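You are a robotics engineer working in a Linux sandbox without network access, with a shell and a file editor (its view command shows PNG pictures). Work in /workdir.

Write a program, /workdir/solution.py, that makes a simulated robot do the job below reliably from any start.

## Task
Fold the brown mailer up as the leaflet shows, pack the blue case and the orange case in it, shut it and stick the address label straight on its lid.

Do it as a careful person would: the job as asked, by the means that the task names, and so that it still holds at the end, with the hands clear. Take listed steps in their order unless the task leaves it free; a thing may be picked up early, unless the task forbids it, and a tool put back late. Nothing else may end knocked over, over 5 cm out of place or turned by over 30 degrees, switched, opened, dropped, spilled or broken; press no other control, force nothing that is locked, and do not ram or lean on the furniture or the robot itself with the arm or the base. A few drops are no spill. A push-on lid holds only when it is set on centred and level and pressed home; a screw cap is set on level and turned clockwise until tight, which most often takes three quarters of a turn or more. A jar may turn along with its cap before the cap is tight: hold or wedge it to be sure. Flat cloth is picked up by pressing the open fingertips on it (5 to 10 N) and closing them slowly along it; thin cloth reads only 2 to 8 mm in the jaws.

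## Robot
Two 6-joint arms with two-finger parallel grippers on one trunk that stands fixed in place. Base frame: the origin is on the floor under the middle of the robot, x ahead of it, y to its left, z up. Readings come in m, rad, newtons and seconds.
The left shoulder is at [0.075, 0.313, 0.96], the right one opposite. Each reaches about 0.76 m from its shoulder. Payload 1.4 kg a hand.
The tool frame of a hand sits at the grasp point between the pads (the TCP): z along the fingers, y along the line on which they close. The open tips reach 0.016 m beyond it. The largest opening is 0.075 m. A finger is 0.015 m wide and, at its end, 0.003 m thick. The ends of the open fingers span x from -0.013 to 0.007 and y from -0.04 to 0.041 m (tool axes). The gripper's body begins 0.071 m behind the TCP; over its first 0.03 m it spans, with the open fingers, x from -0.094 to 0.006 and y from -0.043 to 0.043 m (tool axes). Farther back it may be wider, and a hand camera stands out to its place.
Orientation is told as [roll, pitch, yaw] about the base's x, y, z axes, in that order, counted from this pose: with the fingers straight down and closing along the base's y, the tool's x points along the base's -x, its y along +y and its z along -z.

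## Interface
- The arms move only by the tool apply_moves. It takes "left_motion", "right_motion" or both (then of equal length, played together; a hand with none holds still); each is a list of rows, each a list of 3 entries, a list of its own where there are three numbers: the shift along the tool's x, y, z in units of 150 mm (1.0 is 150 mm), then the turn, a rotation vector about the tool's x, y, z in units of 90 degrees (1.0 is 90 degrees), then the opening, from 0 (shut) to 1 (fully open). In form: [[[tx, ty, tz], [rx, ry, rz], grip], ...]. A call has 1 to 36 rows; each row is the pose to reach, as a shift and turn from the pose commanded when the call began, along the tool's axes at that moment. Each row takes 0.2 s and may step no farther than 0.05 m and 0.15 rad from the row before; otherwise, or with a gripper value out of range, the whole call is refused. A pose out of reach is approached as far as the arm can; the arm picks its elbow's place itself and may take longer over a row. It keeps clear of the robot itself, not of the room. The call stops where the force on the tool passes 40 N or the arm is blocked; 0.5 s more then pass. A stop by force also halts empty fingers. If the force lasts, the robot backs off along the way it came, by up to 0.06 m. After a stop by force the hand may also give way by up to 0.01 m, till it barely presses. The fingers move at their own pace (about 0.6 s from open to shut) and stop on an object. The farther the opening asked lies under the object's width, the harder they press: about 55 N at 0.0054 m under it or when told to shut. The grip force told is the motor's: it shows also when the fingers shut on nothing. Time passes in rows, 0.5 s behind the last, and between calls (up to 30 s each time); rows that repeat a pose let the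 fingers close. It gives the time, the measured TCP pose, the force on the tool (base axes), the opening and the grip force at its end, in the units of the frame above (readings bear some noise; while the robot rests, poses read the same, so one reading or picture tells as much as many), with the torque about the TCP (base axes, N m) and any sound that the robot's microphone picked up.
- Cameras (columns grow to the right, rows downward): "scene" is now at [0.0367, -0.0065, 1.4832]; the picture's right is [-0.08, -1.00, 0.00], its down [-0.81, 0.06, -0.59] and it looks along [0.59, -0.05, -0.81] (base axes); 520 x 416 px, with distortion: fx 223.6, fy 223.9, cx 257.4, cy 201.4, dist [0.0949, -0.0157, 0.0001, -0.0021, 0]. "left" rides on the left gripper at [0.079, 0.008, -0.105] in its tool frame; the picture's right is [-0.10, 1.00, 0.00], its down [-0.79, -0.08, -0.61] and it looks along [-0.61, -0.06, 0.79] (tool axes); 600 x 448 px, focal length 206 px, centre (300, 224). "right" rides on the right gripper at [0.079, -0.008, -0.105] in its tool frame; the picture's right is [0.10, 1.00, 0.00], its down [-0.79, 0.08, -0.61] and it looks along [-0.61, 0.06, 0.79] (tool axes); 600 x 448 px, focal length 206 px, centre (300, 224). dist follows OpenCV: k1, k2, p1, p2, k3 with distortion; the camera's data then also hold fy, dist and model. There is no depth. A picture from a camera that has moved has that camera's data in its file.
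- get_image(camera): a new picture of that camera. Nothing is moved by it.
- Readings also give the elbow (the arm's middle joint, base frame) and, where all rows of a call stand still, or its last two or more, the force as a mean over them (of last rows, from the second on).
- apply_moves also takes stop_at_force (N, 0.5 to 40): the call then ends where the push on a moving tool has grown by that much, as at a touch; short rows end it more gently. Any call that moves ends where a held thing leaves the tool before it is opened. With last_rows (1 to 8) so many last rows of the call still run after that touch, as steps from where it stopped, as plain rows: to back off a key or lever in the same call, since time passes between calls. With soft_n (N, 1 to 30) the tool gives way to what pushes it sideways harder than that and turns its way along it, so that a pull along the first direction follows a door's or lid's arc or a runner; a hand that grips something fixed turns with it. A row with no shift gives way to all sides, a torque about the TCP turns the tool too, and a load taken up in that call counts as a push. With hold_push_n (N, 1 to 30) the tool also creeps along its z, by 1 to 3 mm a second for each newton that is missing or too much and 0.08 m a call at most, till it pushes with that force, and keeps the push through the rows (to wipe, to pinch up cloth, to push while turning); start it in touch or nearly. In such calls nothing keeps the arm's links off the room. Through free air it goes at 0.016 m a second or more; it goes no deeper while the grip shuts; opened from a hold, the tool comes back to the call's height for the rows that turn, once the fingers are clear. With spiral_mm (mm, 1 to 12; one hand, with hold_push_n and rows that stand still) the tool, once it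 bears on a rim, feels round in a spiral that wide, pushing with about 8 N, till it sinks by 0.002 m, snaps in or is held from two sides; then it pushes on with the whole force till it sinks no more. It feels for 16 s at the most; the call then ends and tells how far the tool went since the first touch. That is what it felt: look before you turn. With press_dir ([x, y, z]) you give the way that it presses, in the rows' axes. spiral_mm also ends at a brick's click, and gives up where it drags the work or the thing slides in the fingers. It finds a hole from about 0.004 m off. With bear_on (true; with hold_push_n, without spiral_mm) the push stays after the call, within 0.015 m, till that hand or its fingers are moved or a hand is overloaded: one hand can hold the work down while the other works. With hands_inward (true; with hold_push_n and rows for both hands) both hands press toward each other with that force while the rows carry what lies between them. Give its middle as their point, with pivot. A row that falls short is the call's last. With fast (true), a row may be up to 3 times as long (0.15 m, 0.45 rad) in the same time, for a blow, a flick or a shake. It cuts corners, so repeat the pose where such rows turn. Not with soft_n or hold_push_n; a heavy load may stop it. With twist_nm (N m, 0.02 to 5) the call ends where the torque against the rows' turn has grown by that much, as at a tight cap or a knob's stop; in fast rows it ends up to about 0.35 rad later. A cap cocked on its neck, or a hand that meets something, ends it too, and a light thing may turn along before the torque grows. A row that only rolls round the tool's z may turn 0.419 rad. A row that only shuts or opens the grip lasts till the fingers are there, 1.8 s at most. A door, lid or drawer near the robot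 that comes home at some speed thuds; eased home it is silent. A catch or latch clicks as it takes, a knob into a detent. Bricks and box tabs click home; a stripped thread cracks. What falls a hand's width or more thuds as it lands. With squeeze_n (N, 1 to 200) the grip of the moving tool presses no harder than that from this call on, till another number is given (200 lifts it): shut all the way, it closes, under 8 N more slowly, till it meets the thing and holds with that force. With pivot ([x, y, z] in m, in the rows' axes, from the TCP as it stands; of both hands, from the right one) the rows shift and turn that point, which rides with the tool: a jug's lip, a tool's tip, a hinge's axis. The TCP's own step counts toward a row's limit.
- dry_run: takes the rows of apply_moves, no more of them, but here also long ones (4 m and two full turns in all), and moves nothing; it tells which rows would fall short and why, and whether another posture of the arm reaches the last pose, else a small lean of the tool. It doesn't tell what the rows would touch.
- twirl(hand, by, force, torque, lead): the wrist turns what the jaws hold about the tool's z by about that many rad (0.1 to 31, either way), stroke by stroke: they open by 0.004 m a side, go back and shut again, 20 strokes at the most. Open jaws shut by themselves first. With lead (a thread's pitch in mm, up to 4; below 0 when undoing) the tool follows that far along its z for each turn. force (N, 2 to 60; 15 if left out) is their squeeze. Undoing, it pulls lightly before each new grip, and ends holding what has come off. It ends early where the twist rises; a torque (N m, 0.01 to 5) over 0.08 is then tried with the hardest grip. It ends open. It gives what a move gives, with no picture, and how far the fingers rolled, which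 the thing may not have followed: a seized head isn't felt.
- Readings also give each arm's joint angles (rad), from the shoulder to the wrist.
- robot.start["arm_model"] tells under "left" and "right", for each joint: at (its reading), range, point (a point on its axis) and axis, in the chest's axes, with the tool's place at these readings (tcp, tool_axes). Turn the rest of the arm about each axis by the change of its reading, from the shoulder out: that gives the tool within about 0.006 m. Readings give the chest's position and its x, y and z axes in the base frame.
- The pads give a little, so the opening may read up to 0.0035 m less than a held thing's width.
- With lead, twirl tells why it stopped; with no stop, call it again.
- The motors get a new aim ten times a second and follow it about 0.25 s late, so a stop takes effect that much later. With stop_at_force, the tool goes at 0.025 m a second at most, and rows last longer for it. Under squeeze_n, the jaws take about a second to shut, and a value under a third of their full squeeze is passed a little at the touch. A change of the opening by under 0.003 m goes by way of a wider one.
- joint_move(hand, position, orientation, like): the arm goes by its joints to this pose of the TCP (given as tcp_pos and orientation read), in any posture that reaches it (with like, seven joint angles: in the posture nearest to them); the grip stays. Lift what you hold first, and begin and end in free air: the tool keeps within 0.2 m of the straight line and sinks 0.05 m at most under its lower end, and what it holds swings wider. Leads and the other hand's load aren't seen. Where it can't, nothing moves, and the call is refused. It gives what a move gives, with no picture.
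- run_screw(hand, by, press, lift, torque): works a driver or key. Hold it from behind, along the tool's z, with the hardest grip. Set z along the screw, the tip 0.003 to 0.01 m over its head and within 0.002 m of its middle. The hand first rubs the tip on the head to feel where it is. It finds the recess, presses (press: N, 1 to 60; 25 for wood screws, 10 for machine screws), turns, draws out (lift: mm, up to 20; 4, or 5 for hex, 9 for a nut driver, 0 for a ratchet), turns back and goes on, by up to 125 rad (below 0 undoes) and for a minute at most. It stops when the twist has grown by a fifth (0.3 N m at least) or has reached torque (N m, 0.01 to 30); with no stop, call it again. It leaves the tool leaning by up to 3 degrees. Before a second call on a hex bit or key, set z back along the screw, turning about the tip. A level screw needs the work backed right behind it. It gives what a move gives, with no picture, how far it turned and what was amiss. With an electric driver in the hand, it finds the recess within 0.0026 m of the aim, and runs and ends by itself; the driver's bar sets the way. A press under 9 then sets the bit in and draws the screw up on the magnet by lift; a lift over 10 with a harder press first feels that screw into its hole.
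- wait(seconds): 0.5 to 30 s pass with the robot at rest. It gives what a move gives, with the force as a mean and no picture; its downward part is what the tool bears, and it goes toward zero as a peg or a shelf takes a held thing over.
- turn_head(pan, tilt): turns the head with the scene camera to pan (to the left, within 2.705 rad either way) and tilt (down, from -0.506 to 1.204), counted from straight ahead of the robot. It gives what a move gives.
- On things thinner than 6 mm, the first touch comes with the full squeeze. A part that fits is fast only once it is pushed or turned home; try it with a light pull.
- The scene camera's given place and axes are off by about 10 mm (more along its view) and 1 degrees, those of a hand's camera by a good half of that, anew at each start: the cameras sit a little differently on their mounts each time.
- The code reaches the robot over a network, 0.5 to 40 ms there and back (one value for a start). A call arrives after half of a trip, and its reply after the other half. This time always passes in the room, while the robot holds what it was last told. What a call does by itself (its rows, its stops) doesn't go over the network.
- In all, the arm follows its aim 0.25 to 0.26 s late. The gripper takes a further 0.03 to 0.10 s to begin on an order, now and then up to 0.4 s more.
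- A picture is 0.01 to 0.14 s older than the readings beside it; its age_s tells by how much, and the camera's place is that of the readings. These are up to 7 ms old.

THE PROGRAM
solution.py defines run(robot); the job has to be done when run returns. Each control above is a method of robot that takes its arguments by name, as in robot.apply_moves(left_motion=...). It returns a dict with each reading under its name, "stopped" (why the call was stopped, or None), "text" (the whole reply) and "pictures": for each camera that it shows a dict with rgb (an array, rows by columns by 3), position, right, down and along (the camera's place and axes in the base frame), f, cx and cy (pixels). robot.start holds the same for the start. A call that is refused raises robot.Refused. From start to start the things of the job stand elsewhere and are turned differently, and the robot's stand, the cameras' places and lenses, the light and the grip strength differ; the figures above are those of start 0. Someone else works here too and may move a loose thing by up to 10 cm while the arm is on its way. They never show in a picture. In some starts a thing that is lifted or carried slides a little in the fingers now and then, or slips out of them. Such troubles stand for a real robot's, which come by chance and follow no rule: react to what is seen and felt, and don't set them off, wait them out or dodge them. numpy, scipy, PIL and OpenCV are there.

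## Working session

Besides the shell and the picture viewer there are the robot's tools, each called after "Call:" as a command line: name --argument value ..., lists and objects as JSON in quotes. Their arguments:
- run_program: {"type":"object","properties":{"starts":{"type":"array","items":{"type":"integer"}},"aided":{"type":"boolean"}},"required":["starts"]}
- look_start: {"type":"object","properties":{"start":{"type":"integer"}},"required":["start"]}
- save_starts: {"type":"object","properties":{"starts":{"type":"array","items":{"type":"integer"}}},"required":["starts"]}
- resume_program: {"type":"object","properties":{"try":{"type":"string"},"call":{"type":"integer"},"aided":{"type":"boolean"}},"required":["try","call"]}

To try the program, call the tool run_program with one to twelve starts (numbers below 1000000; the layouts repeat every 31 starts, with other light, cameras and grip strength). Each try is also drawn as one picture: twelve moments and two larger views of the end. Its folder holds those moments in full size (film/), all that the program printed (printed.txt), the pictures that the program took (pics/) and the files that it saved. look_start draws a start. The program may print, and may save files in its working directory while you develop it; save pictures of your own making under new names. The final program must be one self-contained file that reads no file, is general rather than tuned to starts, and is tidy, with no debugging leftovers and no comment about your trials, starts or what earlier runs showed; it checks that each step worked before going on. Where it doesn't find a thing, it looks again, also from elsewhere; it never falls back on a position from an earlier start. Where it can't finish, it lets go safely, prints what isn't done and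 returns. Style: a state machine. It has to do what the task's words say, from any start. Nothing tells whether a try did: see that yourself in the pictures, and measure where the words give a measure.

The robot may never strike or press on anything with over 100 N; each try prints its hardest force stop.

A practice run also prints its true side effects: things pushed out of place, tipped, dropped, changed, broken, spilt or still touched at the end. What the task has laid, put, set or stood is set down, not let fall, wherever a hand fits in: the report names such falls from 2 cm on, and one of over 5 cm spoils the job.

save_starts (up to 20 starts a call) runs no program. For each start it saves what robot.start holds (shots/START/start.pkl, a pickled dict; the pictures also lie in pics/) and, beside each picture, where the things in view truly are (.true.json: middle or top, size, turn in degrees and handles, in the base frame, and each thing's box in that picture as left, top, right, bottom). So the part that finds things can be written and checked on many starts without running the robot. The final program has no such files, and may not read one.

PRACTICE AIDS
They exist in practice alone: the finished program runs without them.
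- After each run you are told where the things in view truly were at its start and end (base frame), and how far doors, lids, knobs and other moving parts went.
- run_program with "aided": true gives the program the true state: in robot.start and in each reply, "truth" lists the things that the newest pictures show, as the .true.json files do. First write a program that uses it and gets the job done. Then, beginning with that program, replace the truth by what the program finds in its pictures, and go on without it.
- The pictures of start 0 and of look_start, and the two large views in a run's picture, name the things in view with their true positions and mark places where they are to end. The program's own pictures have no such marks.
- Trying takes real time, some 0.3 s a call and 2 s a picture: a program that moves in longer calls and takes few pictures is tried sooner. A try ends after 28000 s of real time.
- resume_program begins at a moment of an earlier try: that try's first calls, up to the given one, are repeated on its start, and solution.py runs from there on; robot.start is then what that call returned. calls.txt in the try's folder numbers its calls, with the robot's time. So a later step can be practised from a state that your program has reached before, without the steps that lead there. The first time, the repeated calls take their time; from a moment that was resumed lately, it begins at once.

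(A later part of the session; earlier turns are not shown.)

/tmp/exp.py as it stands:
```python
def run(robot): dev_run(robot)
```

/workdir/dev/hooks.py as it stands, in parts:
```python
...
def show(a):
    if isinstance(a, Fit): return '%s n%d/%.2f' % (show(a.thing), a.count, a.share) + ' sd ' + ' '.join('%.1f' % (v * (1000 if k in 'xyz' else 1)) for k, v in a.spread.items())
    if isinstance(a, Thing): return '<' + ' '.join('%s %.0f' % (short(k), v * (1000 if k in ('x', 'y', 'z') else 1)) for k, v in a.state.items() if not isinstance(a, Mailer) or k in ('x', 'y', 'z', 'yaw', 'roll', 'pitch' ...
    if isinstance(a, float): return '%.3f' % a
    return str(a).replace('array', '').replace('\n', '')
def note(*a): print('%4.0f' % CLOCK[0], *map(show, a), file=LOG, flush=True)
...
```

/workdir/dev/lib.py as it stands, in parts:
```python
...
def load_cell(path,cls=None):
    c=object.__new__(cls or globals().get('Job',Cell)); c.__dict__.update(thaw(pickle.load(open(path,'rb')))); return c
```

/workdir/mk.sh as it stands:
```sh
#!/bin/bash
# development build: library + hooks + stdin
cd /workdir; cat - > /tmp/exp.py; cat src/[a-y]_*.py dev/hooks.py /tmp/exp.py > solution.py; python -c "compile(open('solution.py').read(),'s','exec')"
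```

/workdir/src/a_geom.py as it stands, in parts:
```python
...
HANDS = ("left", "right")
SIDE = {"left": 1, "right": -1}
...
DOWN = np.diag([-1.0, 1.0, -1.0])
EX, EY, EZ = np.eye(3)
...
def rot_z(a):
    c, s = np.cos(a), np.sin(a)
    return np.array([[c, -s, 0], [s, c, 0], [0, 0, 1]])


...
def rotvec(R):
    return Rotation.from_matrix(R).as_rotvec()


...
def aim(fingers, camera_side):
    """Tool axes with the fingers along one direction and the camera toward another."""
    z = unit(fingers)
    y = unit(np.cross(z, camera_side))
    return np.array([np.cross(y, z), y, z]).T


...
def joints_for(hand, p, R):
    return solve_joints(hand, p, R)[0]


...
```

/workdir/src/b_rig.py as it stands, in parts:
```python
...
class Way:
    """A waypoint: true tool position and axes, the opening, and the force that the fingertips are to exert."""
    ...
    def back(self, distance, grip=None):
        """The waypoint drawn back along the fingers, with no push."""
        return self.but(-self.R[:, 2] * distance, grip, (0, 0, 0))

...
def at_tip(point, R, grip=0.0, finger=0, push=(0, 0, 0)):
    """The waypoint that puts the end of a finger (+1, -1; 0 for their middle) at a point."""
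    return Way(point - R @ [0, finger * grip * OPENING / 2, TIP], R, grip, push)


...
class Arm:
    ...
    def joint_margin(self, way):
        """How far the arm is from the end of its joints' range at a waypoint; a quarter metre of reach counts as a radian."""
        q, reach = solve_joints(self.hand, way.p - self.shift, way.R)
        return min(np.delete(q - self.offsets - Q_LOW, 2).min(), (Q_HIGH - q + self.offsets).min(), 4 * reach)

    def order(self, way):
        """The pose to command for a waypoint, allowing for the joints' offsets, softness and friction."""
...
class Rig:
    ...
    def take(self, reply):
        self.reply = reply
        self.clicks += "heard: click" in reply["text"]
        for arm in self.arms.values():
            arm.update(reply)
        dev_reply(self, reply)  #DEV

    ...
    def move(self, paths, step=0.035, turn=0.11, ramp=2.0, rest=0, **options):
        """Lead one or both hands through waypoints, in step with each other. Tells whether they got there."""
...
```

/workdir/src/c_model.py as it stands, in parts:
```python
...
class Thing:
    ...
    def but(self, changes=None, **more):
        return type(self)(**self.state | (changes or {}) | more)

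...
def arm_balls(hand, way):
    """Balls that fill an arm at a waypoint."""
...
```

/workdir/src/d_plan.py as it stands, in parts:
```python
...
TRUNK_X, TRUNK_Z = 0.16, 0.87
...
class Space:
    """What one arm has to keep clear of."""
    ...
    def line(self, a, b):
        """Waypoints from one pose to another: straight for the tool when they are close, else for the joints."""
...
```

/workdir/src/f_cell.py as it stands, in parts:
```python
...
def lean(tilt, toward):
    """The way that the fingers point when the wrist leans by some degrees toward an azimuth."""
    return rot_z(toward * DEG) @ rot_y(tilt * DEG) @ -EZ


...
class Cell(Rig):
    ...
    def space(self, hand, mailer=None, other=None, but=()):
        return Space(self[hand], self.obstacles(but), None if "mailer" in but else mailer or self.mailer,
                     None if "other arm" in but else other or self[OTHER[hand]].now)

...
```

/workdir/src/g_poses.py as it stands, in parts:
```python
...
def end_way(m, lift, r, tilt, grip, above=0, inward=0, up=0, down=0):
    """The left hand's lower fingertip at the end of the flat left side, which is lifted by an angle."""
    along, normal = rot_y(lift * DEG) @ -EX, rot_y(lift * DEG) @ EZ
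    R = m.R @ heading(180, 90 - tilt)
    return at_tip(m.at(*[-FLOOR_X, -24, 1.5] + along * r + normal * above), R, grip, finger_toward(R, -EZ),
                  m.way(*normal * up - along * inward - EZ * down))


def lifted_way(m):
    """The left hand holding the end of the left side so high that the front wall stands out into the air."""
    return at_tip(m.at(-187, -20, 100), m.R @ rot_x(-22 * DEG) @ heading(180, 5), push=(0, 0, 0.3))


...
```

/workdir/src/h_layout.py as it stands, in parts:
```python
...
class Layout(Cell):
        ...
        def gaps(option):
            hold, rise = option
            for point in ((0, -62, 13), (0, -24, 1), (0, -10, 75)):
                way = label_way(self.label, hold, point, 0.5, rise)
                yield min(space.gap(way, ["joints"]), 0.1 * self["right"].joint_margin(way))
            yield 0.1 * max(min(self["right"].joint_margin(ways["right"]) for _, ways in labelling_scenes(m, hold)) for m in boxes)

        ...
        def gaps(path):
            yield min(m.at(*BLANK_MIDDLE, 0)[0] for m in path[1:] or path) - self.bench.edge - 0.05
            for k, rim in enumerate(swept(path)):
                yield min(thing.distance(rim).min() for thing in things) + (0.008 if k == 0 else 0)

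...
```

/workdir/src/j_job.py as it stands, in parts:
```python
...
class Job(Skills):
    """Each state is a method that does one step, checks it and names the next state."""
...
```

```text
truly, at the end (base frame, m): brown mailer middle [0.396, 0.038, 0.741], turned -69.0 degrees; blue case middle [0.527, 0.371, 0.748], turned 91.0 degrees; brown mailer inside top [0.4, 0.04, 0.743], turned -69.0 degrees; orange case middle [0.617, 0.385, 0.748], turned -90.0 degrees; brown mailer left inner wall middle [0.336, 0.196, 0.764], turned to 2.4 degrees (shut 90.0, open 0.0); brown mailer left wall top middle [0.346, 0.169, 0.755], turned to 2.8 degrees (shut 90.0, open 0.0); brown mailer right outer wall middle [0.436, -0.065, 0.742], turned to 0.1 degrees (shut 90.0, open 0.0); brown mailer front wall middle [0.325, 0.011, 0.742], turned to 0.1 degrees (shut 90.0, open 0.0); brown mailer right front ear middle [0.362, -0.084, 0.742], turned to 0.0 degrees (shut 90.0, open 0.0); brown mailer left outer wall middle [0.357, 0.141, 0.748], turned to 12.9 degrees (shut 90.0, open 0.0); brown mailer right wall top middle [0.447, -0.094, 0.742], turned to -0.1 degrees (shut 90.0, open 0.0); brown mailer back wall middle [0.468, 0.066, 0.741], turned to 0.0 degrees (shut 90.0, open 0.0); brown mailer right back ear middle [0.503, -0.029, 0.742], turned to 0.2 degrees (shut 90.0, open 0.0); brown mailer left front ear middle [0.29, 0.106, 0.742], turned to 0.2 degrees (shut 90.0, open 0.0); brown mailer right inner wall middle [0.458, -0.122, 0.742], turned to 0.1 degrees (shut 90.0, open 0.0); brown mailer left back ear middle [0.431, 0.16, 0.742], turned to 0.3 degrees (shut 90.0, open 0.0)
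truly, parts that move: brown mailer right lid wing turns from 90 (shut) to 0 (open) degrees: 0 at the start, -0.1 to 0.2 on the way, 0.2 at the end; brown mailer tuck flap turns from 90 (shut) to 0 (open) degrees: -0 at the start, -0 to 0.2 on the way, 0.1 at the end; brown mailer right back ear turns from 90 (shut) to 0 (open) degrees: 0 at the start, 0 to 0.2 on the way, 0.2 at the end; brown mailer lid turns from 90 (shut) to 0 (open) degrees: -0 at the start, -0 to -0 on the way, 0 at the end; brown mailer right inner wall turns from 90 (shut) to 0 (open) degrees: -0 at the start, -0 to 0.1 on the way, 0.1 at the end; brown mailer left lid wing turns from 90 (shut) to 0 (open) degrees: 0 at the start, 0 to 0.2 on the way, 0 at the end; brown mailer right wall top turns from 90 (shut) to 0 (open) degrees: -0 at the start, -0.1 to -0 on the way, -0.1 at the end; brown mailer right outer wall turns from 90 (shut) to 0 (open) degrees: -0 at the start, -0 to 0.1 on the way, 0.1 at the end

start 6: the program ran to its end; ended at 108 s after 53 calls; force stops 0; side effects: none; picture: runs/095_start6/film.png
truly, at the start (base frame, m): brown mailer middle [0.394, 0.131, 0.741], turned -153.0 degrees; blue case middle [0.527, 0.323, 0.748], turned -1.0 degrees; brown mailer inside top [0.396, 0.128, 0.743], turned -153.0 degrees; orange case middle [0.42, 0.329, 0.748], turned -82.0 degrees; address label middle [0.481, -0.253, 0.815], turned -62.0 degrees; brown mailer right back ear middle [0.339, 0.017, 0.741], turned to 0.0 degrees (shut 90.0, open 0.0); brown mailer right inner wall middle [0.242, 0.052, 0.741], turned to -0.0 degrees (shut 90.0, open 0.0); brown mailer right wall top middle [0.268, 0.066, 0.741], turned to -0.0 degrees (shut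 90.0, open 0.0); brown mailer right lid wing middle [0.383, -0.047, 0.741], turned to 0.0 degrees (shut 90.0, open 0.0); brown mailer front wall middle [0.359, 0.199, 0.741], turned to 0.0 degrees (shut 90.0, open 0.0); brown mailer right outer wall middle [0.296, 0.08, 0.741], turned to -0.0 degrees (shut 90.0, open 0.0); brown mailer right front ear middle [0.27, 0.151, 0.741], turned to -0.0 degrees (shut 90.0, open 0.0); brown mailer left front ear middle [0.45, 0.245, 0.741], turned to -0.0 degrees (shut 90.0, open 0.0); brown mailer back wall middle [0.43, 0.063, 0.741], turned to -0.0 degrees (shut 90.0, open 0.0); brown mailer lid middle [0.465, -0.004, 0.741], turned to -0.0 degrees (shut 90.0, open 0.0); brown mailer left outer wall middle [0.493, 0.182, 0.741], turned to -0.0 degrees (shut 90.0, open 0.0)
truly, at the end (base frame, m): brown mailer middle [0.394, 0.131, 0.741], turned -153.0 degrees; blue case middle [0.527, 0.323, 0.748], turned -1.0 degrees; brown mailer inside top [0.396, 0.128, 0.743], turned -153.0 degrees; orange case middle [0.42, 0.329, 0.748], turned -82.0 degrees; address label middle [0.481, -0.253, 0.815], turned -62.0 degrees; yellow lead middle [0.263, 0.562, 0.743]; green lead middle [0.347, 0.562, 0.743]; green knurled adaptor middle [0.41, -0.625, 0.767], turned -90.0 degrees; brown mailer front wall middle [0.359, 0.199, 0.741], turned to 0.0 degrees (shut 90.0, open 0.0); brown mailer left front ear middle [0.45, 0.245, 0.741], turned to -0.0 degrees (shut 90.0, open 0.0); yellow plug middle [0.286, 0.688, 0.747], turned 1.0 degrees; green plug middle [0.324, 0.688, 0.747], turned 178.0 degrees; brown mailer right front ear middle [0.27, 0.151, 0.741], turned to -0.0 degrees (shut 90.0, open 0.0); label feeder middle [0.524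, -0.231, 0.777], turned -62.0 degrees; green plug middle [0.37, 0.688, 0.747], turned 1.0 degrees; yellow knurled adaptor middle [0.53, -0.625, 0.767], turned -90.0 degrees
truly, parts that move: brown mailer right back ear turns from 90 (shut) to 0 (open) degrees: 0 at the start, 0 to 0 on the way, 0 at the end; brown mailer right inner wall turns from 90 (shut) to 0 (open) degrees: -0 at the start, -0 to -0 on the way, -0 at the end; brown mailer right wall top turns from 90 (shut) to 0 (open) degrees: -0 at the start, -0 to -0 on the way, -0 at the end; brown mailer right lid wing turns from 90 (shut) to 0 (open) degrees: 0 at the start, 0 to 0 on the way, 0 at the end; brown mailer front wall turns from 90 (shut) to 0 (open) degrees: 0 at the start, 0 to 0 on the way, 0 at the end; brown mailer right outer wall turns from 90 (shut) to 0 (open) degrees: -0 at the start, -0 to -0 on the way, -0 at the end; brown mailer right front ear turns from 90 (shut) to 0 (open) degrees: -0 at the start, -0 to -0 on the way, -0 at the end; brown mailer left front ear turns from 90 (shut) to 0 (open) degrees: -0 at the start, -0 to -0 on the way, -0 at the end

start 7: the program ran to its end; ended at 217 s after 115 calls; force stops 0; side effects: pin mailer front is still touched; picture: runs/095_start7/film.png
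truly, at the start (base frame, m): brown mailer middle [0.357, 0.062, 0.741], turned -103.0 degrees; blue case middle [0.523, 0.387, 0.748], turned 136.0 degrees; brown mailer inside top [0.361, 0.061, 0.743], turned -103.0 degrees; orange case middle [0.364, 0.343, 0.748], turned -129.0 degrees; address label middle [0.464, -0.254, 0.815], turned -99.0 degrees; brown mailer right front ear middle [0.26, -0.019, 0.741], turned to -0.0 degrees (shut 90.0, open 0.0); brown mailer left front ear middle [0.307, 0.178, 0.741], turned to -0.0 degrees (shut 90.0, open 0.0); brown mailer right outer wall middle [0.332, -0.046, 0.741], turned to -0.0 degrees (shut 90.0, open 0.0); brown mailer right wall top middle [0.324, -0.076, 0.741], turned to -0.0 degrees (shut 90.0, open 0.0); brown mailer left wall top middle [0.39, 0.2, 0.741], turned to -0.0 degrees (shut 90.0, open 0.0); brown mailer left inner wall middle [0.396, 0.229, 0.741], turned to -0.0 degrees (shut 90.0, open 0.0); brown mailer right inner wall middle [0.318, -0.105, 0.741], turned to -0.0 degrees (shut 90.0, open 0.0); brown mailer left outer wall middle [0.382, 0.17, 0.741], turned to -0.0 degrees (shut 90.0, open 0.0); brown mailer front wall middle [0.282, 0.079, 0.741], turned to 0.0 degrees (shut 90.0, open 0.0); brown mailer right back ear middle [0.407, -0.054, 0.741], turned to 0.0 degrees (shut 90.0, open 0.0); brown mailer left back ear middle [0.454, 0.143, 0.741], turned to 0.0 degrees (shut 90.0, open 0.0)
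truly, at the end (base frame, m): brown mailer middle [0.46, 0.113, 0.816], turned -53.0 degrees; blue case middle [0.523, 0.387, 0.748], turned 136.0 degrees; brown mailer inside top [0.463, 0.115, 0.816], turned -53.0 degrees; orange case middle [0.439, 0.417, 0.748], turned -59.0 degrees; brown mailer front wall middle [0.404, 0.07, 0.847], turned to 4.4 degrees (shut 90.0, open 0.0); brown mailer left inner wall middle [0.36, 0.252, 0.827], turned to -1.0 degrees (shut 90.0, open 0.0); brown mailer right front ear middle [0.465, -0.011, 0.844], turned to 0.4 degrees (shut 90.0, open 0.0); brown mailer left wall top middle [0.377, 0.227, 0.825], turned to -0.9 degrees (shut 90.0, open 0.0); brown mailer right outer wall middle [0.526, 0.023, 0.813], turned to 0.1 degrees (shut 90.0, open 0.0); brown mailer left outer wall middle [0.395, 0.202, 0.821], turned to 5.1 degrees (shut 90.0, open 0.0); brown mailer right wall top middle [0.544, -0.001, 0.812], turned to 0.5 degrees (shut 90.0, open 0.0); brown mailer left front ear middle [0.344, 0.152, 0.849], turned to 0.0 degrees (shut 90.0, open 0.0); brown mailer right inner wall middle [0.562, -0.025, 0.811], turned to 0.3 degrees (shut 90.0, open 0.0); brown mailer left back ear middle [0.456, 0.236, 0.792], turned to 0.1 degrees (shut 90.0, open 0.0); brown mailer right back ear middle [0.576, 0.074, 0.786], turned to 0.3 degrees (shut 90.0, open 0.0); brown mailer back wall middle [0.517, 0.156, 0.788], turned to 4.1 degrees (shut 90.0, open 0.0)
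truly, parts that move: brown mailer right front ear turns from 90 (shut) to 0 (open) degrees: -0 at the start, -0 to 0.4 on the way, 0.4 at the end; brown mailer left front ear turns from 90 (shut) to 0 (open) degrees: -0 at the start, -0 to -0 on the way, 0 at the end; brown mailer right outer wall turns from 90 (shut) to 0 (open) degrees: -0 at the start, -0 to 0.8 on the way, 0.1 at the end; brown mailer right wall top turns from 90 (shut) to 0 (open) degrees: -0 at the start, -0.1 to 0.5 on the way, 0.5 at the end; brown mailer left wall top turns from 90 (shut) to 0 (open) degrees: -0 at the start, -0.9 to 12 on the way, -0.9 at the end; brown mailer left inner wall turns from 90 (shut) to 0 (open) degrees: -0 at the start, -1.1 to 10.8 on the way, -1 at the end; brown mailer right inner wall turns from 90 (shut) to 0 (open) degrees: -0 at the start, -0 to 0.3 on the way, 0.3 at the end; brown mailer left outer wall turns from 90 (shut) to 0 (open) degrees: -0 at the start, -0 to 22 on the way, 5.1 at the end

start 8: the program ran to its end; ended at 249 s after 129 calls; force stops 0; side effects: pin mailer front is still touched; picture: runs/095_start8/film.png
truly, at the start (base frame, m): brown mailer middle [0.374, 0.108, 0.741], turned -141.0 degrees; blue case middle [0.391, 0.335, 0.748], turned -32.0 degrees; brown mailer inside top [0.376, 0.105, 0.743], turned -141.0 degrees; orange case middle [0.56, 0.272, 0.748], turned -86.0 degrees; address label middle [0.348, -0.263, 0.815], turned -53.0 degrees; brown mailer right inner wall middle [0.24, 0.0, 0.741], turned to -0.0 degrees (shut 90.0, open 0.0); brown mailer right wall top middle [0.264, 0.019, 0.741], turned to -0.0 degrees (shut 90.0, open 0.0); brown mailer left front ear middle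 [0.405, 0.231, 0.741], turned to -0.0 degrees (shut 90.0, open 0.0); brown mailer right back ear middle [0.343, -0.014, 0.741], turned to 0.0 degrees (shut 90.0, open 0.0); brown mailer right outer wall middle [0.288, 0.038, 0.741], turned to -0.0 degrees (shut 90.0, open 0.0); brown mailer front wall middle [0.326, 0.168, 0.741], turned to 0.0 degrees (shut 90.0, open 0.0); brown mailer right lid wing middle [0.399, -0.068, 0.741], turned to 0.0 degrees (shut 90.0, open 0.0); brown mailer left outer wall middle [0.46, 0.178, 0.741], turned to -0.0 degrees (shut 90.0, open 0.0); brown mailer right front ear middle [0.248, 0.103, 0.741], turned to -0.0 degrees (shut 90.0, open 0.0); brown mailer left wall top middle [0.484, 0.198, 0.741], turned to -0.0 degrees (shut 90.0, open 0.0); brown mailer left inner wall middle [0.507, 0.216, 0.741], turned to -0.0 degrees (shut 90.0, open 0.0)
truly, at the end (base frame, m): brown mailer middle [0.468, 0.11, 0.818], turned -54.0 degrees; blue case middle [0.468, 0.397, 0.748], turned -90.0 degrees; brown mailer inside top [0.472, 0.113, 0.818], turned -54.0 degrees; orange case middle [0.575, 0.355, 0.748], turned -90.0 degrees; address label middle [0.348, -0.263, 0.815], turned -53.0 degrees; brown mailer left inner wall middle [0.369, 0.25, 0.829], turned to -0.6 degrees (shut 90.0, open 0.0); brown mailer front wall middle [0.413, 0.068, 0.85], turned to 4.2 degrees (shut 90.0, open 0.0); brown mailer right front ear middle [0.473, -0.013, 0.846], turned to 0.2 degrees (shut 90.0, open 0.0); brown mailer left wall top middle [0.386, 0.226, 0.827], turned to -1.1 degrees (shut 90.0, open 0.0); brown mailer right outer wall middle [0.534, 0.021, 0.815], turned to 0.4 degrees (shut 90.0, open 0.0); brown mailer left outer wall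 middle [0.403, 0.2, 0.824], turned to 4.2 degrees (shut 90.0, open 0.0); brown mailer right wall top middle [0.552, -0.004, 0.814], turned to 0.9 degrees (shut 90.0, open 0.0); brown mailer left front ear middle [0.353, 0.151, 0.853], turned to 0.1 degrees (shut 90.0, open 0.0); brown mailer right inner wall middle [0.57, -0.028, 0.814], turned to 0.6 degrees (shut 90.0, open 0.0); brown mailer left back ear middle [0.464, 0.234, 0.794], turned to 0.1 degrees (shut 90.0, open 0.0); brown mailer right back ear middle [0.584, 0.071, 0.787], turned to 0.3 degrees (shut 90.0, open 0.0)
truly, parts that move: brown mailer right inner wall turns from 90 (shut) to 0 (open) degrees: -0 at the start, -0 to 0.6 on the way, 0.6 at the end; brown mailer right wall top turns from 90 (shut) to 0 (open) degrees: -0 at the start, -0 to 0.9 on the way, 0.9 at the end; brown mailer left front ear turns from 90 (shut) to 0 (open) degrees: -0 at the start, -0 to 0.1 on the way, 0.1 at the end; brown mailer right back ear turns from 90 (shut) to 0 (open) degrees: 0 at the start, 0 to 0.3 on the way, 0.3 at the end; brown mailer right outer wall turns from 90 (shut) to 0 (open) degrees: -0 at the start, -0 to 0.7 on the way, 0.4 at the end; brown mailer front wall turns from 90 (shut) to 0 (open) degrees: 0 at the start, 0 to 4.4 on the way, 4.2 at the end; brown mailer right lid wing turns from 90 (shut) to 0 (open) degrees: 0 at the start, 0 to 0 on the way, 0 at the end; brown mailer left outer wall turns from 90 (shut) to 0 (open) degrees: -0 at the start, -0 to 22.4 on the way, 4.2 at the end

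start 9: the program ran to its end; ended at 244 s after 138 calls; force stops 0; side effects: pin mailer front is still touched; picture: runs/095_start9/film.png
truly, at the start (base frame, m): brown mailer middle [0.457, 0.099, 0.741], turned 145.0 degrees; blue case middle [0.371, 0.362, 0.748], turned 110.0 degrees; brown mailer inside top [0.455, 0.095, 0.743], turned 145.0 degrees; orange case middle [0.615, 0.362, 0.748], turned -58.0 degrees; address label middle [0.435, -0.241, 0.815], turned -66.0 degrees; brown mailer right lid wing middle [0.294, 0.026, 0.741], turned to 0.0 degrees (shut 90.0, open 0.0); brown mailer right front ear middle [0.418, 0.219, 0.741], turned to -0.0 degrees (shut 90.0, open 0.0); brown mailer right inner wall middle [0.317, 0.197, 0.741], turned to -0.0 degrees (shut 90.0, open 0.0); brown mailer right wall top middle [0.341, 0.18, 0.741], turned to -0.0 degrees (shut 90.0, open 0.0); brown mailer tuck flap middle [0.328, -0.085, 0.741], turned to -0.0 degrees (shut 90.0, open 0.0); brown mailer right outer wall middle [0.366, 0.162, 0.741], turned to -0.0 degrees (shut 90.0, open 0.0); brown mailer lid middle [0.37, -0.026, 0.741], turned to -0.0 degrees (shut 90.0, open 0.0); brown mailer right back ear middle [0.331, 0.095, 0.741], turned to 0.0 degrees (shut 90.0, open 0.0); brown mailer back wall middle [0.413, 0.035, 0.741], turned to -0.0 degrees (shut 90.0, open 0.0); brown mailer front wall middle [0.501, 0.161, 0.741], turned to 0.0 degrees (shut 90.0, open 0.0); brown mailer left lid wing middle [0.445, -0.079, 0.741], turned to 0.0 degrees (shut 90.0, open 0.0)
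truly, at the end (base frame, m): brown mailer middle [0.413, 0.088, 0.769], turned -62.0 degrees; blue case middle [0.468, 0.401, 0.748], turned 92.0 degrees; brown mailer inside top [0.417, 0.09, 0.769], turned -62.0 degrees; orange case middle [0.615, 0.362, 0.748], turned -58.0 degrees; brown mailer right front ear middle [0.398, -0.034, 0.795], turned to 0.5 degrees (shut 90.0, open 0.0); brown mailer front wall middle [0.35, 0.055, 0.795], turned to 11.2 degrees (shut 90.0, open 0.0); brown mailer left inner wall middle [0.336, 0.241, 0.778], turned to -0.8 degrees (shut 90.0, open 0.0); brown mailer right outer wall middle [0.465, -0.01, 0.769], turned to 0.2 degrees (shut 90.0, open 0.0); brown mailer left wall top middle [0.349, 0.214, 0.775], turned to -0.9 degrees (shut 90.0, open 0.0); brown mailer right wall top middle [0.479, -0.037, 0.769], turned to 0.7 degrees (shut 90.0, open 0.0); brown mailer left outer wall middle [0.362, 0.187, 0.772], turned to 6.8 degrees (shut 90.0, open 0.0); brown mailer right inner wall middle [0.493, -0.064, 0.77], turned to 0.5 degrees (shut 90.0, open 0.0); brown mailer left front ear middle [0.304, 0.145, 0.795], turned to 0.0 degrees (shut 90.0, open 0.0); brown mailer right back ear middle [0.525, 0.032, 0.751], turned to 0.4 degrees (shut 90.0, open 0.0); brown mailer back wall middle [0.479, 0.123, 0.751], turned to 7.8 degrees (shut 90.0, open 0.0); brown mailer left back ear middle [0.431, 0.212, 0.751], turned to 0.1 degrees (shut 90.0, open 0.0)
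truly, parts that move: brown mailer right lid wing turns from 90 (shut) to 0 (open) degrees: 0 at the start, -0.1 to 0.1 on the way, -0 at the end; brown mailer right front ear turns from 90 (shut) to 0 (open) degrees: -0 at the start, -0.1 to 0.5 on the way, 0.5 at the end; brown mailer right inner wall turns from 90 (shut) to 0 (open) degrees: -0 at the start, -0 to 0.5 on the way, 0.5 at the end; brown mailer right wall top turns from 90 (shut) to 0 (open) degrees: -0 at the start, -0 to 0.7 on the way, 0.7 at the end; brown mailer tuck flap turns from 90 (shut) to 0 (open) degrees: -0 at the start, -0 to 0.1 on the way, 0.1 at the end; brown mailer right outer wall turns from 90 (shut) to 0 (open) degrees: -0 at the start, -0 to 0.8 on the way, 0.2 at the end; brown mailer lid turns from 90 (shut) to 0 (open) degrees: -0 at the start, -0 to -0 on the way, 0 at the end; brown mailer right back ear turns from 90 (shut) to 0 (open) degrees: 0 at the start, 0 to 0.4 on the way, 0.4 at the end

start 10: the program ran to its end; ended at 717 s after 389 calls; force stops 1, the hardest at 40 N; side effects: none; picture: runs/095_start10/film.png
truly, at the start (base frame, m): brown mailer middle [0.409, 0.022, 0.741], turned 121.0 degrees; blue case middle [0.261, 0.353, 0.748], turned 8.0 degrees; brown mailer inside top [0.405, 0.02, 0.743], turned 121.0 degrees; orange case middle [0.492, 0.355, 0.748], turned 94.0 degrees; address label middle [0.358, -0.253, 0.815], turned -71.0 degrees; brown mailer lid middle [0.278, -0.057, 0.741], turned to -0.0 degrees (shut 90.0, open 0.0); brown mailer tuck flap middle [0.217, -0.093, 0.741], turned to -0.0 degrees (shut 90.0, open 0.0); brown mailer back wall middle [0.343, -0.018, 0.741], turned to -0.0 degrees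 (shut 90.0, open 0.0); brown mailer right lid wing middle [0.231, 0.022, 0.741], turned to 0.0 degrees (shut 90.0, open 0.0); brown mailer right inner wall middle [0.321, 0.169, 0.741], turned to -0.0 degrees (shut 90.0, open 0.0); brown mailer left lid wing middle [0.325, -0.135, 0.741], turned to 0.0 degrees (shut 90.0, open 0.0); brown mailer right back ear middle [0.292, 0.07, 0.741], turned to 0.0 degrees (shut 90.0, open 0.0); brown mailer right wall top middle [0.336, 0.144, 0.741], turned to -0.0 degrees (shut 90.0, open 0.0); brown mailer left back ear middle [0.396, -0.104, 0.741], turned to 0.0 degrees (shut 90.0, open 0.0); brown mailer right outer wall middle [0.352, 0.117, 0.741], turned to -0.0 degrees (shut 90.0, open 0.0); brown mailer right front ear middle [0.422, 0.148, 0.741], turned to -0.0 degrees (shut 90.0, open 0.0)
truly, at the end (base frame, m): brown mailer middle [0.405, 0.108, 0.741], turned -79.0 degrees; blue case middle [0.418, 0.08, 0.751], turned -75.0 degrees; brown mailer inside top [0.409, 0.109, 0.743], turned -79.0 degrees; orange case middle [0.402, 0.138, 0.751], turned 104.0 degrees; address label middle [0.363, -0.265, 0.815], turned -115.0 degrees; label feeder middle [0.404, -0.238, 0.777], turned -71.0 degrees; yellow lead middle [0.263, 0.562, 0.743]; green lead middle [0.347, 0.562, 0.743]; brown mailer left lid wing middle [0.41, 0.182, 0.84], turned to 93.1 degrees (shut 90.0, open 0.0); brown mailer right wall top middle [0.421, 0.03, 0.797], turned to 80.0 degrees (shut 90.0, open 0.0); brown mailer right inner wall middle [0.42, 0.033, 0.771], turned to 99.1 degrees (shut 90.0, open 0.0); brown mailer left wall top middle [0.389, 0.187, 0.797], turned to 83.2 degrees (shut 90.0, open 0.0); brown mailer right lid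 wing middle [0.438, 0.041, 0.84], turned to 88.9 degrees (shut 90.0, open 0.0); brown mailer left inner wall middle [0.39, 0.183, 0.771], turned to 96.0 degrees (shut 90.0, open 0.0); brown mailer tuck flap middle [0.41, 0.109, 0.893], turned to 71.4 degrees (shut 90.0, open 0.0); yellow plug middle [0.286, 0.688, 0.747], turned 1.0 degrees
truly, parts that move: brown mailer lid turns from 90 (shut) to 0 (open) degrees: -0 at the start, -1.3 to 32.9 on the way, 10.8 at the end; brown mailer tuck flap turns from 90 (shut) to 0 (open) degrees: -0 at the start, -0.9 to 140.1 on the way, 71.4 at the end; brown mailer back wall turns from 90 (shut) to 0 (open) degrees: -0 at the start, -0 to 139.7 on the way, 91.2 at the end; brown mailer right lid wing turns from 90 (shut) to 0 (open) degrees: 0 at the start, -0.1 to 156.6 on the way, 88.9 at the end; brown mailer right inner wall turns from 90 (shut) to 0 (open) degrees: -0 at the start, -0 to 111.6 on the way, 99.1 at the end; brown mailer left lid wing turns from 90 (shut) to 0 (open) degrees: 0 at the start, 0 to 164.5 on the way, 93.1 at the end; brown mailer right back ear turns from 90 (shut) to 0 (open) degrees: 0 at the start, -4.5 to 148.8 on the way, 89.4 at the end; brown mailer right wall top turns from 90 (shut) to 0 (open) degrees: -0 at the start, -0 to 87.1 on the way, 80 at the end

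start 11: the program ran to its end; ended at 262 s after 136 calls; force stops 0; side effects: pin mailer front is still touched; picture: runs/095_start11/film.png
truly, at the start (base frame, m): brown mailer middle [0.414, 0.058, 0.741], turned 37.0 degrees; blue case middle [0.458, 0.371, 0.748], turned -168.0 degrees; brown mailer inside top [0.412, 0.062, 0.743], turned 37.0 degrees; orange case middle [0.652, 0.268, 0.748], turned 16.0 degrees; address label middle [0.445, -0.245, 0.815], turned -93.0 degrees; brown mailer tuck flap middle [0.28, 0.238, 0.741], turned to -0.0 degrees (shut 90.0, open 0.0); brown mailer left wall top middle [0.3, -0.027, 0.741], turned to -0.0 degrees (shut 90.0, open 0.0); brown mailer left inner wall middle [0.276, -0.045, 0.741], turned to -0.0 degrees (shut 90.0, open 0.0); brown mailer left front ear middle [0.378, -0.063, 0.741], turned to -0.0 degrees (shut 90.0, open 0.0); brown mailer left outer wall middle [0.325, -0.008, 0.741], turned to -0.0 degrees (shut 90.0, open 0.0); brown mailer lid middle [0.322, 0.18, 0.741], turned to -0.0 degrees (shut 90.0, open 0.0); brown mailer right lid wing middle [0.396, 0.236, 0.741], turned to 0.0 degrees (shut 90.0, open 0.0); brown mailer left back ear middle [0.288, 0.058, 0.741], turned to 0.0 degrees (shut 90.0, open 0.0); brown mailer left lid wing middle [0.249, 0.125, 0.741], turned to 0.0 degrees (shut 90.0, open 0.0); brown mailer back wall middle [0.368, 0.12, 0.741], turned to -0.0 degrees (shut 90.0, open 0.0); brown mailer front wall middle [0.46, -0.003, 0.741], turned to 0.0 degrees (shut 90.0, open 0.0)
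truly, at the end (base frame, m): brown mailer middle [0.473, 0.106, 0.816], turned -55.0 degrees; blue case middle [0.506, 0.399, 0.748], turned 90.0 degrees; brown mailer inside top [0.477, 0.109, 0.816], turned -55.0 degrees; orange case middle [0.643, 0.352, 0.748], turned 90.0 degrees; brown mailer right front ear middle [0.475, -0.017, 0.844], turned to 0.2 degrees (shut 90.0, open 0.0); brown mailer left inner wall middle [0.378, 0.249, 0.829], turned to -1.1 degrees (shut 90.0, open 0.0); brown mailer front wall middle [0.417, 0.066, 0.847], turned to 3.8 degrees (shut 90.0, open 0.0); brown mailer left wall top middle [0.395, 0.224, 0.826], turned to -1.2 degrees (shut 90.0, open 0.0); brown mailer right outer wall middle [0.537, 0.015, 0.813], turned to 0.4 degrees (shut 90.0, open 0.0); brown mailer left outer wall middle [0.411, 0.198, 0.822], turned to 6.2 degrees (shut 90.0, open 0.0); brown mailer right wall top middle [0.555, -0.01, 0.812], turned to 0.7 degrees (shut 90.0, open 0.0); brown mailer left front ear middle [0.36, 0.149, 0.85], turned to 0.1 degrees (shut 90.0, open 0.0); brown mailer right inner wall middle [0.572, -0.034, 0.812], turned to 0.4 degrees (shut 90.0, open 0.0); brown mailer left back ear middle [0.473, 0.23, 0.792], turned to 0.1 degrees (shut 90.0, open 0.0); brown mailer right back ear middle [0.589, 0.064, 0.786], turned to 0.5 degrees (shut 90.0, open 0.0); brown mailer back wall middle [0.532, 0.148, 0.788], turned to 4.3 degrees (shut 90.0, open 0.0)
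truly, parts that move: brown mailer tuck flap turns from 90 (shut) to 0 (open) degrees: -0 at the start, -0 to 0.1 on the way, 0.1 at the end; brown mailer left wall top turns from 90 (shut) to 0 (open) degrees: -0 at the start, -3.6 to 11.9 on the way, -1.2 at the end; brown mailer left inner wall turns from 90 (shut) to 0 (open) degrees: -0 at the start, -4.6 to 10.8 on the way, -1.1 at the end; brown mailer left front ear turns from 90 (shut) to 0 (open) degrees: -0 at the start, -0 to 0.1 on the way, 0.1 at the end; brown mailer left outer wall turns from 90 (shut) to 0 (open) degrees: -0 at the start, -0 to 20.8 on the way, 6.2 at the end; brown mailer lid turns from 90 (shut) to 0 (open) degrees: -0 at the start, -0 to -0 on the way, 0 at the end; brown mailer right lid wing turns from 90 (shut) to 0 (open) degrees: 0 at the start, 0 to 0.1 on the way, 0.1 at the end; brown mailer left back ear turns from 90 (shut) to 0 (open) degrees: 0 at the start, 0 to 0.1 on the way, 0.1 at the end
```

```bash
cd /workdir; for s in 0 1 2 3 4 5 6 7 8 9 10 11; do echo "== $s: $(grep -c . runs/095_start$s/log.txt) $(grep STATE runs/095_start$s/log.txt | tail -1 | cut -c1-40)"; grep -E "FAIL|MOVED|>>" runs/095_start$s/log.txt | cut -c1-260 | tail -4; done
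```

```text
== 0: 375  696 STATE stick_label #390 at <x 466 y 
 132    >> stopped in row 8 (left hand): the held thing left the tool; the commanded pose is now the measured one
 386    >> stopped in row 5 (left hand): the held thing left the tool; the commanded pose is now the measured one
 390    >> heard: click
 470    >> heard: click
== 1: 89  200 STATE take_front #104 at <x 414 yaw
 219    >> left hand out of reach, approached as far as the arm can: row 1 (row 1: joint 5 at its end (1 is at the shoulder); short by 0.007 m and 0.017 rad)
 219 FAIL Trouble('a move was stopped: out of reach') [('take_front', 1787), ('let_go', 1489), ('run', 903), ('run_both', 907)] front 4 lo 6
== 2: 121  257 STATE crease_back #134 at <x 399 y 
 301 FAIL Trouble("the mailer doesn't look as it should") [('crease_back', 1841), ('measure_grasp', 1792), ('measure', 1445)] back 27 front 90 lfe -17 li -14 lo 18
== 3: 75  186 STATE pinch_side #84 at <x 450 yaw 
 213    >> left hand out of reach, approached as far as the arm can: row 2 (row 2: the arm would meet the robot's body; short by 0.012 m and 0.0 rad)
 213 FAIL Trouble('a move was stopped: out of reach') [('pinch_side', 1764), ('scoop_side', 1751), ('run', 903), ('run_both', 907)] li 11 lo 6 lt 11
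== 4: 27  107 STATE clear_cases #54 at <x 353 yaw
 123    >> left hand out of reach, approached as far as the arm can: row 2 (row 2: the arm would meet the robot's body; short by 0.006 m and 0.0 rad)
 123 FAIL Trouble('a move was stopped: out of reach') [('clear_cases', 1707), ('move_case', 1625), ('take_case', 1616), ('run', 903), ('run_both', 907)] 
== 5: 99  224 STATE pinch_side #111 at <x 397 yaw
 251    >> left hand out of reach, approached as far as the arm can: row 1 (row 1: the arm would meet the robot's body; short by 0.004 m and 0.0 rad)
 251 FAIL Trouble('a move was stopped: out of reach') [('pinch_side', 1764), ('scoop_side', 1751), ('run', 903), ('run_both', 907)] lo 13
== 6: 7    0 STATE look_round #0 at None  cpu 1
 108 FAIL Trouble("the hands' cameras saw too little") [('look_round', 1689), ('calibrate', 1040)] 
== 7: 88  198 STATE take_front #103 at <x 412 yaw
 218    >> left hand out of reach, approached as far as the arm can: row 1 (row 1: the arm can't take that pose from this posture; short by 0.007 m and 0.0 rad)
 218 FAIL Trouble('a move was stopped: out of reach') [('take_front', 1787), ('let_go', 1489), ('run', 903), ('run_both', 907)] front 4 lo 5
== 8: 101  230 STATE take_front #117 at <x 429 yaw
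 249    >> left hand out of reach, approached as far as the arm can: row 1 (row 1: the arm can't take that pose from this posture; short by 0.007 m and 0.0 rad)
 249 FAIL Trouble('a move was stopped: out of reach') [('take_front', 1787), ('let_go', 1489), ('run', 903), ('run_both', 907)] front 4 lo 4
== 9: 110  242 STATE raise_floor #136 at <x 471 y 
 219    >> stopped in row 2 (left hand): the held thing left the tool; the commanded pose is now the measured one
 244 FAIL Trouble('the left arm finds no clear way') [('raise_floor', 1813), ('go', 911), ('route', 556)] back 8 front 11 lo 7
== 10: 366  708 STATE take_label #384 at <x 447 y 1
 421    >> heard: click
 502    >> heard: click
 717    >> stopped in row 1 (right hand): the force on the tool passed its limit at 40 N (the readings are from after the stop); the commanded pose is now the measured one
 717 FAIL Trouble('a move was stopped: stopped in row 1 (right hand): the force on the tool passed its limit at 40 N (the readings are from after the stop); the [('take_label', 2068), ('shut', 1493), ('run', 903), ('run_both', 907)] back 91 flap 71 front 82 lb
== 11: 108  242 STATE take_front #124 at <x 426 yaw
 262    >> left hand out of reach, approached as far as the arm can: row 1 (row 1: the arm can't take that pose from this posture; short by 0.007 m and 0.017 rad)
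 262 FAIL Trouble('a move was stopped: out of reach') [('take_front', 1787), ('let_go', 1489), ('run', 903), ('run_both', 907)] front 4 lo 6
```

```bash
cd /workdir; ./l 1 14; tail -3 runs/095_start1/calls.txt | cut -c1-600; ls runs/095_start1 | head -30; cat > /tmp/a.py <<'E'
exec(open('/workdir/dev/lib.py').read())
for s in (1,7,8,11,0,10,2):
    c=load_cell('/workdir/runs/095_start%d/at_take_front.pkl'%s); st=c.stations['handover']; w=lifted_way(st)
    print(s,show(st),np.degrees(c['left'].offsets))
    for ww in (w,w.back(.02),w.back(.04)):
        q=joints_for('left',ww.p-c['left'].shift,ww.R); print('   ',np.round(q,2).tolist(),'%.2f'%c['left'].joint_margin(ww), np.round(joints_for('left',*c['left'].order(ww)),2).tolist())
E
python /tmp/a.py
```

```text
/workdir/runs/095_start1
 200   .lift_off r(39 -10 34) lag(-1 -0 1) g0.0  | m 7 1 1 -1d
 200 STATE take_front #104 at <x 414 yaw 286 y 62> li 10 lo 7 lt 9 cpu 19
 209   .take_front l(-198 -27 99) lag(1 -2 -1) g2.2 li 0 lo 4 lt 0 | m -32 45 79 20d t27
 211   fit n209/0.91 m 8 1 -3 1d t23 roll 3() pitch -21() back 2(0) lo 1(4) li -1(-2)
 212   .take_front r(68 -97 123) lag(0 -0 -1) g67.1 li -2 | m 8 1 -3 1d t23
 212   fit n210/0.93 m 7 1 -1 -0d t23 roll 3() pitch -22() back 4(0) lo 4(4) li -2(-2)
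 213   .take_front r(43 -64 104) lag(0 -1 -1) g67.1  | m 7 1 -1 -0d t23
 215   .take_front r(43 -63 104) lag(-1 0 -1) g11.9  | m 7 1 -1 -0d t23
 216   .shut r(42 -62 105) lag(-1 1 -1) g2.3 front 4 li -6 lo 12 lt -4 | m 6 -2 -6 -0d t23
 217   .ease l(-175 -17 100) lag(-1 -2 0) g2.1  | m 5 -1 -5 -0d t23
 218   .let_go l(-174 -16 100) lag(-0 -1 -0) g45.1 li -1 lo 6 lt -1 | m 5 -1 -5 -0d t23
 219    >> left hand out of reach, approached as far as the arm can: row 1 (row 1: joint 5 at its end (1 is at the shoulder); short by 0.007 m and 0.017 rad)
 219   .let_go l(-187 -12 99) lag(27 3 -4) g45.1  | m 5 -1 -5 -0d t23
 219 FAIL Trouble('a move was stopped: out of reach') [('take_front', 1787), ('let_go', 1489), ('run', 903), ('run_both', 907)] front 4 lo 6
114 216.8 s apply_moves
115 217.9 s apply_moves
116 219.1 s apply_moves
at_clear_cases.pkl
at_look_round.pkl
at_pinch_side.pkl
at_slide_blank.pkl
at_take_front.pkl
calls.txt
film
film.png
fit_26.pkl
fit_33.pkl
fit_34.pkl
fit_35.pkl
fit_36.pkl
fit_37.pkl
fit_38.pkl
log.txt
pics
printed.txt
solution.py
views.pkl
1 <x 465 y 110 yaw -53> [-0.  -1.7  1.  -0.2  2.  -4.8]
    [-0.55, 0.79, 2.66, -1.0, 0.11, 1.09] 0.04 [-0.55, 0.81, 2.65, -1.01, 0.06, 1.18]
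    [-0.63, 0.72, 2.43, 0.18, 0.08, 0.19] 0.01 [-0.63, 0.73, 2.41, 0.19, 0.04, 0.27]
    [-0.71, 0.87, 2.21, 0.94, 0.13, -0.51] 0.06 [-0.72, 0.9, 2.19, 0.95, 0.1, -0.43]
7 <x 465 y 110 yaw -53> [ 0.1 -1.3  0.4 -1.7 -0.3  1.3]
    [-0.53, 0.82, 2.67, -1.13, 0.11, 1.18] 0.09 [-0.54, 0.84, 2.67, -1.11, 0.11, 1.16]
    [-0.61, 0.71, 2.48, -0.02, 0.08, 0.36] 0.05 [-0.62, 0.71, 2.47, 0.01, 0.08, 0.34]
    [-0.7, 0.86, 2.23, 0.87, 0.12, -0.43] 0.09 [-0.7, 0.87, 2.22, 0.9, 0.13, -0.45]
8 <x 475 y 110 yaw -53> [-0.4 -1.7  0.6 -0.  -0.7 -3.8]
    [-0.53, 0.81, 2.65, -1.12, 0.12, 1.19] 0.09 [-0.53, 0.83, 2.65, -1.13, 0.12, 1.26]
    [-0.61, 0.7, 2.48, -0.06, 0.08, 0.41] 0.06 [-0.61, 0.71, 2.46, -0.05, 0.09, 0.47]
    [-0.69, 0.84, 2.22, 0.85, 0.11, -0.4] 0.09 [-0.69, 0.87, 2.2, 0.86, 0.13, -0.33]
11 <x 485 y 110 yaw -53> [-0.8 -2.1  1.2  4.2 -1.3 -1.4]
    [-0.54, 0.77, 2.68, -1.02, 0.11, 1.11] 0.10 [-0.53, 0.8, 2.66, -1.1, 0.12, 1.14]
    [-0.63, 0.69, 2.45, 0.15, 0.08, 0.23] 0.07 [-0.61, 0.71, 2.42, 0.09, 0.1, 0.25]
    [-0.71, 0.85, 2.23, 0.94, 0.13, -0.49] 0.11 [-0.7, 0.88, 2.2, 0.87, 0.15, -0.47]
0 <x 465 y 130 yaw -58> [-0.1 -1.7  1.   0.9  1.1 -2.4]
    [-0.62, 0.93, 2.04, 1.04, 0.13, -0.49] 0.07 [-0.62, 0.95, 2.01, 1.04, 0.1, -0.45]
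    [-0.69, 1.0, 1.96, 1.3, 0.19, -0.74] 0.13 [-0.7, 1.02, 1.94, 1.29, 0.17, -0.7]
    [-0.76, 1.03, 1.92, 1.43, 0.25, -0.86] 0.12 [-0.77, 1.06, 1.89, 1.43, 0.24, -0.83]
10 <x 475 y 70 yaw -63> [-0.  -1.6  0.4  1.3  1.  -1.3]
    [-0.41, 0.74, 2.39, -0.36, 0.09, 0.76] 0.04 [-0.4, 0.76, 2.38, -0.39, 0.06, 0.79]
    [-0.48, 0.82, 2.13, 0.62, 0.09, -0.04] 0.04 [-0.48, 0.84, 2.11, 0.61, 0.07, -0.03]
    [-0.54, 0.94, 1.96, 1.15, 0.13, -0.53] 0.08 [-0.55, 0.97, 1.95, 1.13, 0.12, -0.52]
2 <x 525 y 50 yaw -63> [-0.3 -1.7  0.3 -0.2 -2.4 -1.9]
    [-0.28, 0.9, 2.33, -1.2, 0.18, 1.5] 0.19 [-0.27, 0.93, 2.32, -1.21, 0.21, 1.54]
    [-0.34, 0.85, 2.33, -0.93, 0.13, 1.29] 0.14 [-0.33, 0.85, 2.31, -0.93, 0.17, 1.31]
    [-0.4, 0.79, 2.25, -0.36, 0.09, 0.85] 0.10 [-0.4, 0.79, 2.23, -0.35, 0.13, 0.88]
```

```bash
cd /workdir; for s in 3 4 5; do ./l $s | grep -E "station|hold|parking|pull|slide path" | cut -c1-150; ./l $s 4 | head -3; done; cat > /tmp/a.py <<'E'
exec(open('/workdir/dev/lib.py').read())
for s in (3,5):
    c=load_cell('/workdir/runs/095_start%d/at_pinch_side.pkl'%s); m=c.mailer
    for w in (end_way(m,0,114,25,.36),end_way(m,5,112,35,.36),end_way(m,9,106,50,.36),end_way(m,12,96,62,.3)):
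        g=c.space('left').gaps(w); b=arm_balls('left',w); k=(np.maximum(b[:,0]-TRUNK_X,b[:,2]-TRUNK_Z)-b[:,3]).argmin()
        print(s,'trunk %.0f joints %.2f'%(g['trunk']*1e3,g['joints']/.4),k,len(b),b[k]*1e3)
E
python /tmp/a.py
```

```text
 116 label hold (0, -1) 25 room 20
 116 station scoop <x 450 y 20 yaw -55> room 18
 116 station handover <x 445 y 110 yaw -58> room 2
 116 station raising <x 425 y 40 yaw -66> room 22
 116 station creasing <x 395 y 153 yaw -155> room 22
 116 station left <x 432 y 50 yaw -68> room 11
 116 station right <x 440 y 120 yaw -85> room 22
 116 station closing <x 420 y 60 yaw -78> room 22
 116 slide path <x 450 yaw 305 y 20> room 20
 116 parking blue <x 473 y 400 yaw -120> room 10
 149 parking orange <x 653 y 325 yaw -90> room 9
 171 slide path <x 450 yaw 305 y 20> room 20
/workdir/runs/095_start3
 212   side under 9.0 2.0 1.7 end 21.6
 213    >> left hand out of reach, approached as far as the arm can: row 2 (row 2: the arm would meet the robot's body; short by 0.012 m and 0.0 rad)
 107 label hold (-20, 1) 45 room 3
 107 station scoop <x 430 y 80 yaw -65> room 22
 107 station handover <x 495 y 130 yaw -48> room 4
 107 station raising <x 425 y 80 yaw -71> room 16
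 107 station creasing <x 385 y 153 yaw -150> room 22
 107 station left <x 482 y 70 yaw -68> room 22
 107 station right <x 420 y 180 yaw -100> room 22
 107 station closing <x 430 y 60 yaw -78> room 22
 107 slide path <x 430 yaw 295 y 80> room 20
 107 parking blue <x 458 y 400 yaw -90> room 25
/workdir/runs/095_start4
 122 case blue filled 0.49 <x 313 y 353 yaw 111> n58/1.00 sd 0.8 0.6 1.4
 123    >> left hand out of reach, approached as far as the arm can: row 2 (row 2: the arm would meet the robot's body; short by 0.006 m and 0.0 rad)
 104 label hold (-20, 1) 35 room 20
 104 station scoop <x 400 y 40 yaw -70> room 10
 104 station handover <x 455 y 130 yaw -48> room -4
 104 station raising <x 405 y 60 yaw -61> room 22
 104 station creasing <x 385 y 153 yaw -150> room 22
 104 station left <x 432 y -10 yaw -78> room 22
 104 station right <x 430 y 120 yaw -85> room 22
 104 station closing <x 430 y 60 yaw -78> room 22
 104 slide path <x 442 yaw 66 y 14> <x 430 yaw 21 y 0> <x 410 yaw -25 y 9> <x 400 yaw -70 y 40> room 10
 104 parking orange <x 623 y 385 yaw -90> room 25
 136 parking blue <x 533 y 370 yaw -90> room 15
 163 slide path <x 442 yaw 66 y 14> <x 430 yaw 21 y 0> <x 410 yaw -25 y 9> <x 400 yaw -70 y 40> room 10
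 179 slide path <x 433 yaw 22 y -5> <x 412 yaw -24 y 7> <x 400 yaw -70 y 40> room 10
 191 slide path <x 414 yaw -23 y 3> <x 400 yaw -70 y 40> room 10
 203 slide path <x 401 yaw -41 y 17> <x 400 yaw -70 y 40> room 10
 214 slide path <x 400 yaw -70 y 40> room 10
/workdir/runs/095_start5
 250   side under 10.8 2.8 2.4 end 26.6
 251    >> left hand out of reach, approached as far as the arm can: row 1 (row 1: the arm would meet the robot's body; short by 0.004 m and 0.0 rad)
3 trunk 48 joints 0.52 120 132 [225.2 149.1 865.9  27. ]
3 trunk 38 joints 0.41 120 132 [214.6 164.3 866.3  27. ]
3 trunk 26 joints 0.27 120 132 [202.8 181.2 852.6  27. ]
3 trunk 21 joints 0.23 120 132 [198.2 187.7 832.9  27. ]
5 trunk 35 joints 0.57 120 132 [212.1 224.  865.9  27. ]
5 trunk 28 joints 0.52 120 132 [205.5 241.3 866.3  27. ]
5 trunk 21 joints 0.48 120 132 [198.1 260.7 852.6  27. ]
5 trunk 18 joints 0.46 120 132 [195.3 268.1 832.9  27. ]
```

```bash
cd /workdir; ./mk.sh <<'E'
def run(robot):
    job=Job(robot); rnd=np.random.default_rng(0); out=[]
    for k in range(2500):
        hand=HANDS[k%3==0]; arm=job[hand]
        R=aim(lean(rnd.uniform(0,75),rnd.uniform(0,360)),rot_z(rnd.uniform(0,6.3))[:,0])
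        y=SIDE[hand]*rnd.uniform(-0.05,0.5); z=rnd.uniform(0.745,0.88)
        xs=np.arange(0.42,0.15,-0.008)
        ways=[at_tip(np.array([x,y,z]),R,0.5) for x in xs]
        arm.offsets=np.zeros(6); arm.shift=np.zeros(3)
        sp=Space(arm,{}); G=[sp.gaps(w) for w in ways]
        hit=[i for i,g in enumerate(G) if g['trunk']<0.0]
        if not hit or hit[0]<7 or min(g['joints'] for g in G[max(0,hit[0]-9):hit[0]+1])<0.02: continue
        ways=ways[max(0,hit[0]-9):hit[0]+4]
        p,Q=arm.told
        pre=Space(arm,{}).line(Way(p,Q,.5),ways[0].but(EZ*0.05))[2::3]
        rows=[[(Q.T@(w.p-p)/.15).tolist(),(rotvec(Q.T@w.R)/(np.pi/2)).tolist(),.5] for w in (pre+ways)]
        if len(rows)>36: continue
        try: t=robot.dry_run(**{hand+'_motion':rows})['text']
        except robot.Refused as e: t='REF '+str(e)
        out.append((hand,len(pre),[(w.p,w.R) for w in ways],t))
        if len(out)>=160: break
    pickle.dump(out,open('dry.pkl','wb'))
    # what is commanded after a row that falls short?
    job=Job(robot); a=job['left']
    def say(tag): note(tag,(a.read[0]-a.told[0])*1000,job.reply['text'][:260].replace('\n',' | '))
    job.go=None
    job.move({'left':Way([0.3,0.3,0.95],DOWN,1.)}); say('free')
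    job.move({'left':Way([0.3,0.3,0.82],DOWN,1.)}); say('free')
    job.move({'left':Way([0.2,0.3,0.82],DOWN,1.)},step=0.02); say('short')
    job.move({'left':Way([0.3,0.3,0.82],DOWN,1.)}); say('free')
    job.move({'left':Way([0.3,0.3,0.95],DOWN,1.)}); say('free')
    p,Q=a.told
    try:
        job.take(robot.joint_move(hand='left',position=p.tolist(),orientation=Rotation.from_matrix(Q@DOWN).as_euler('xyz').tolist())); say('jm')
    except robot.Refused as e: note('REF',str(e))
    job.move({'left':Way([0.3,0.3,0.82],DOWN,1.)}); say('free')
    job.move({'left':Way([0.3,0.3,0.95],DOWN,1.)}); say('free')
E
```

```text
(no output)
```

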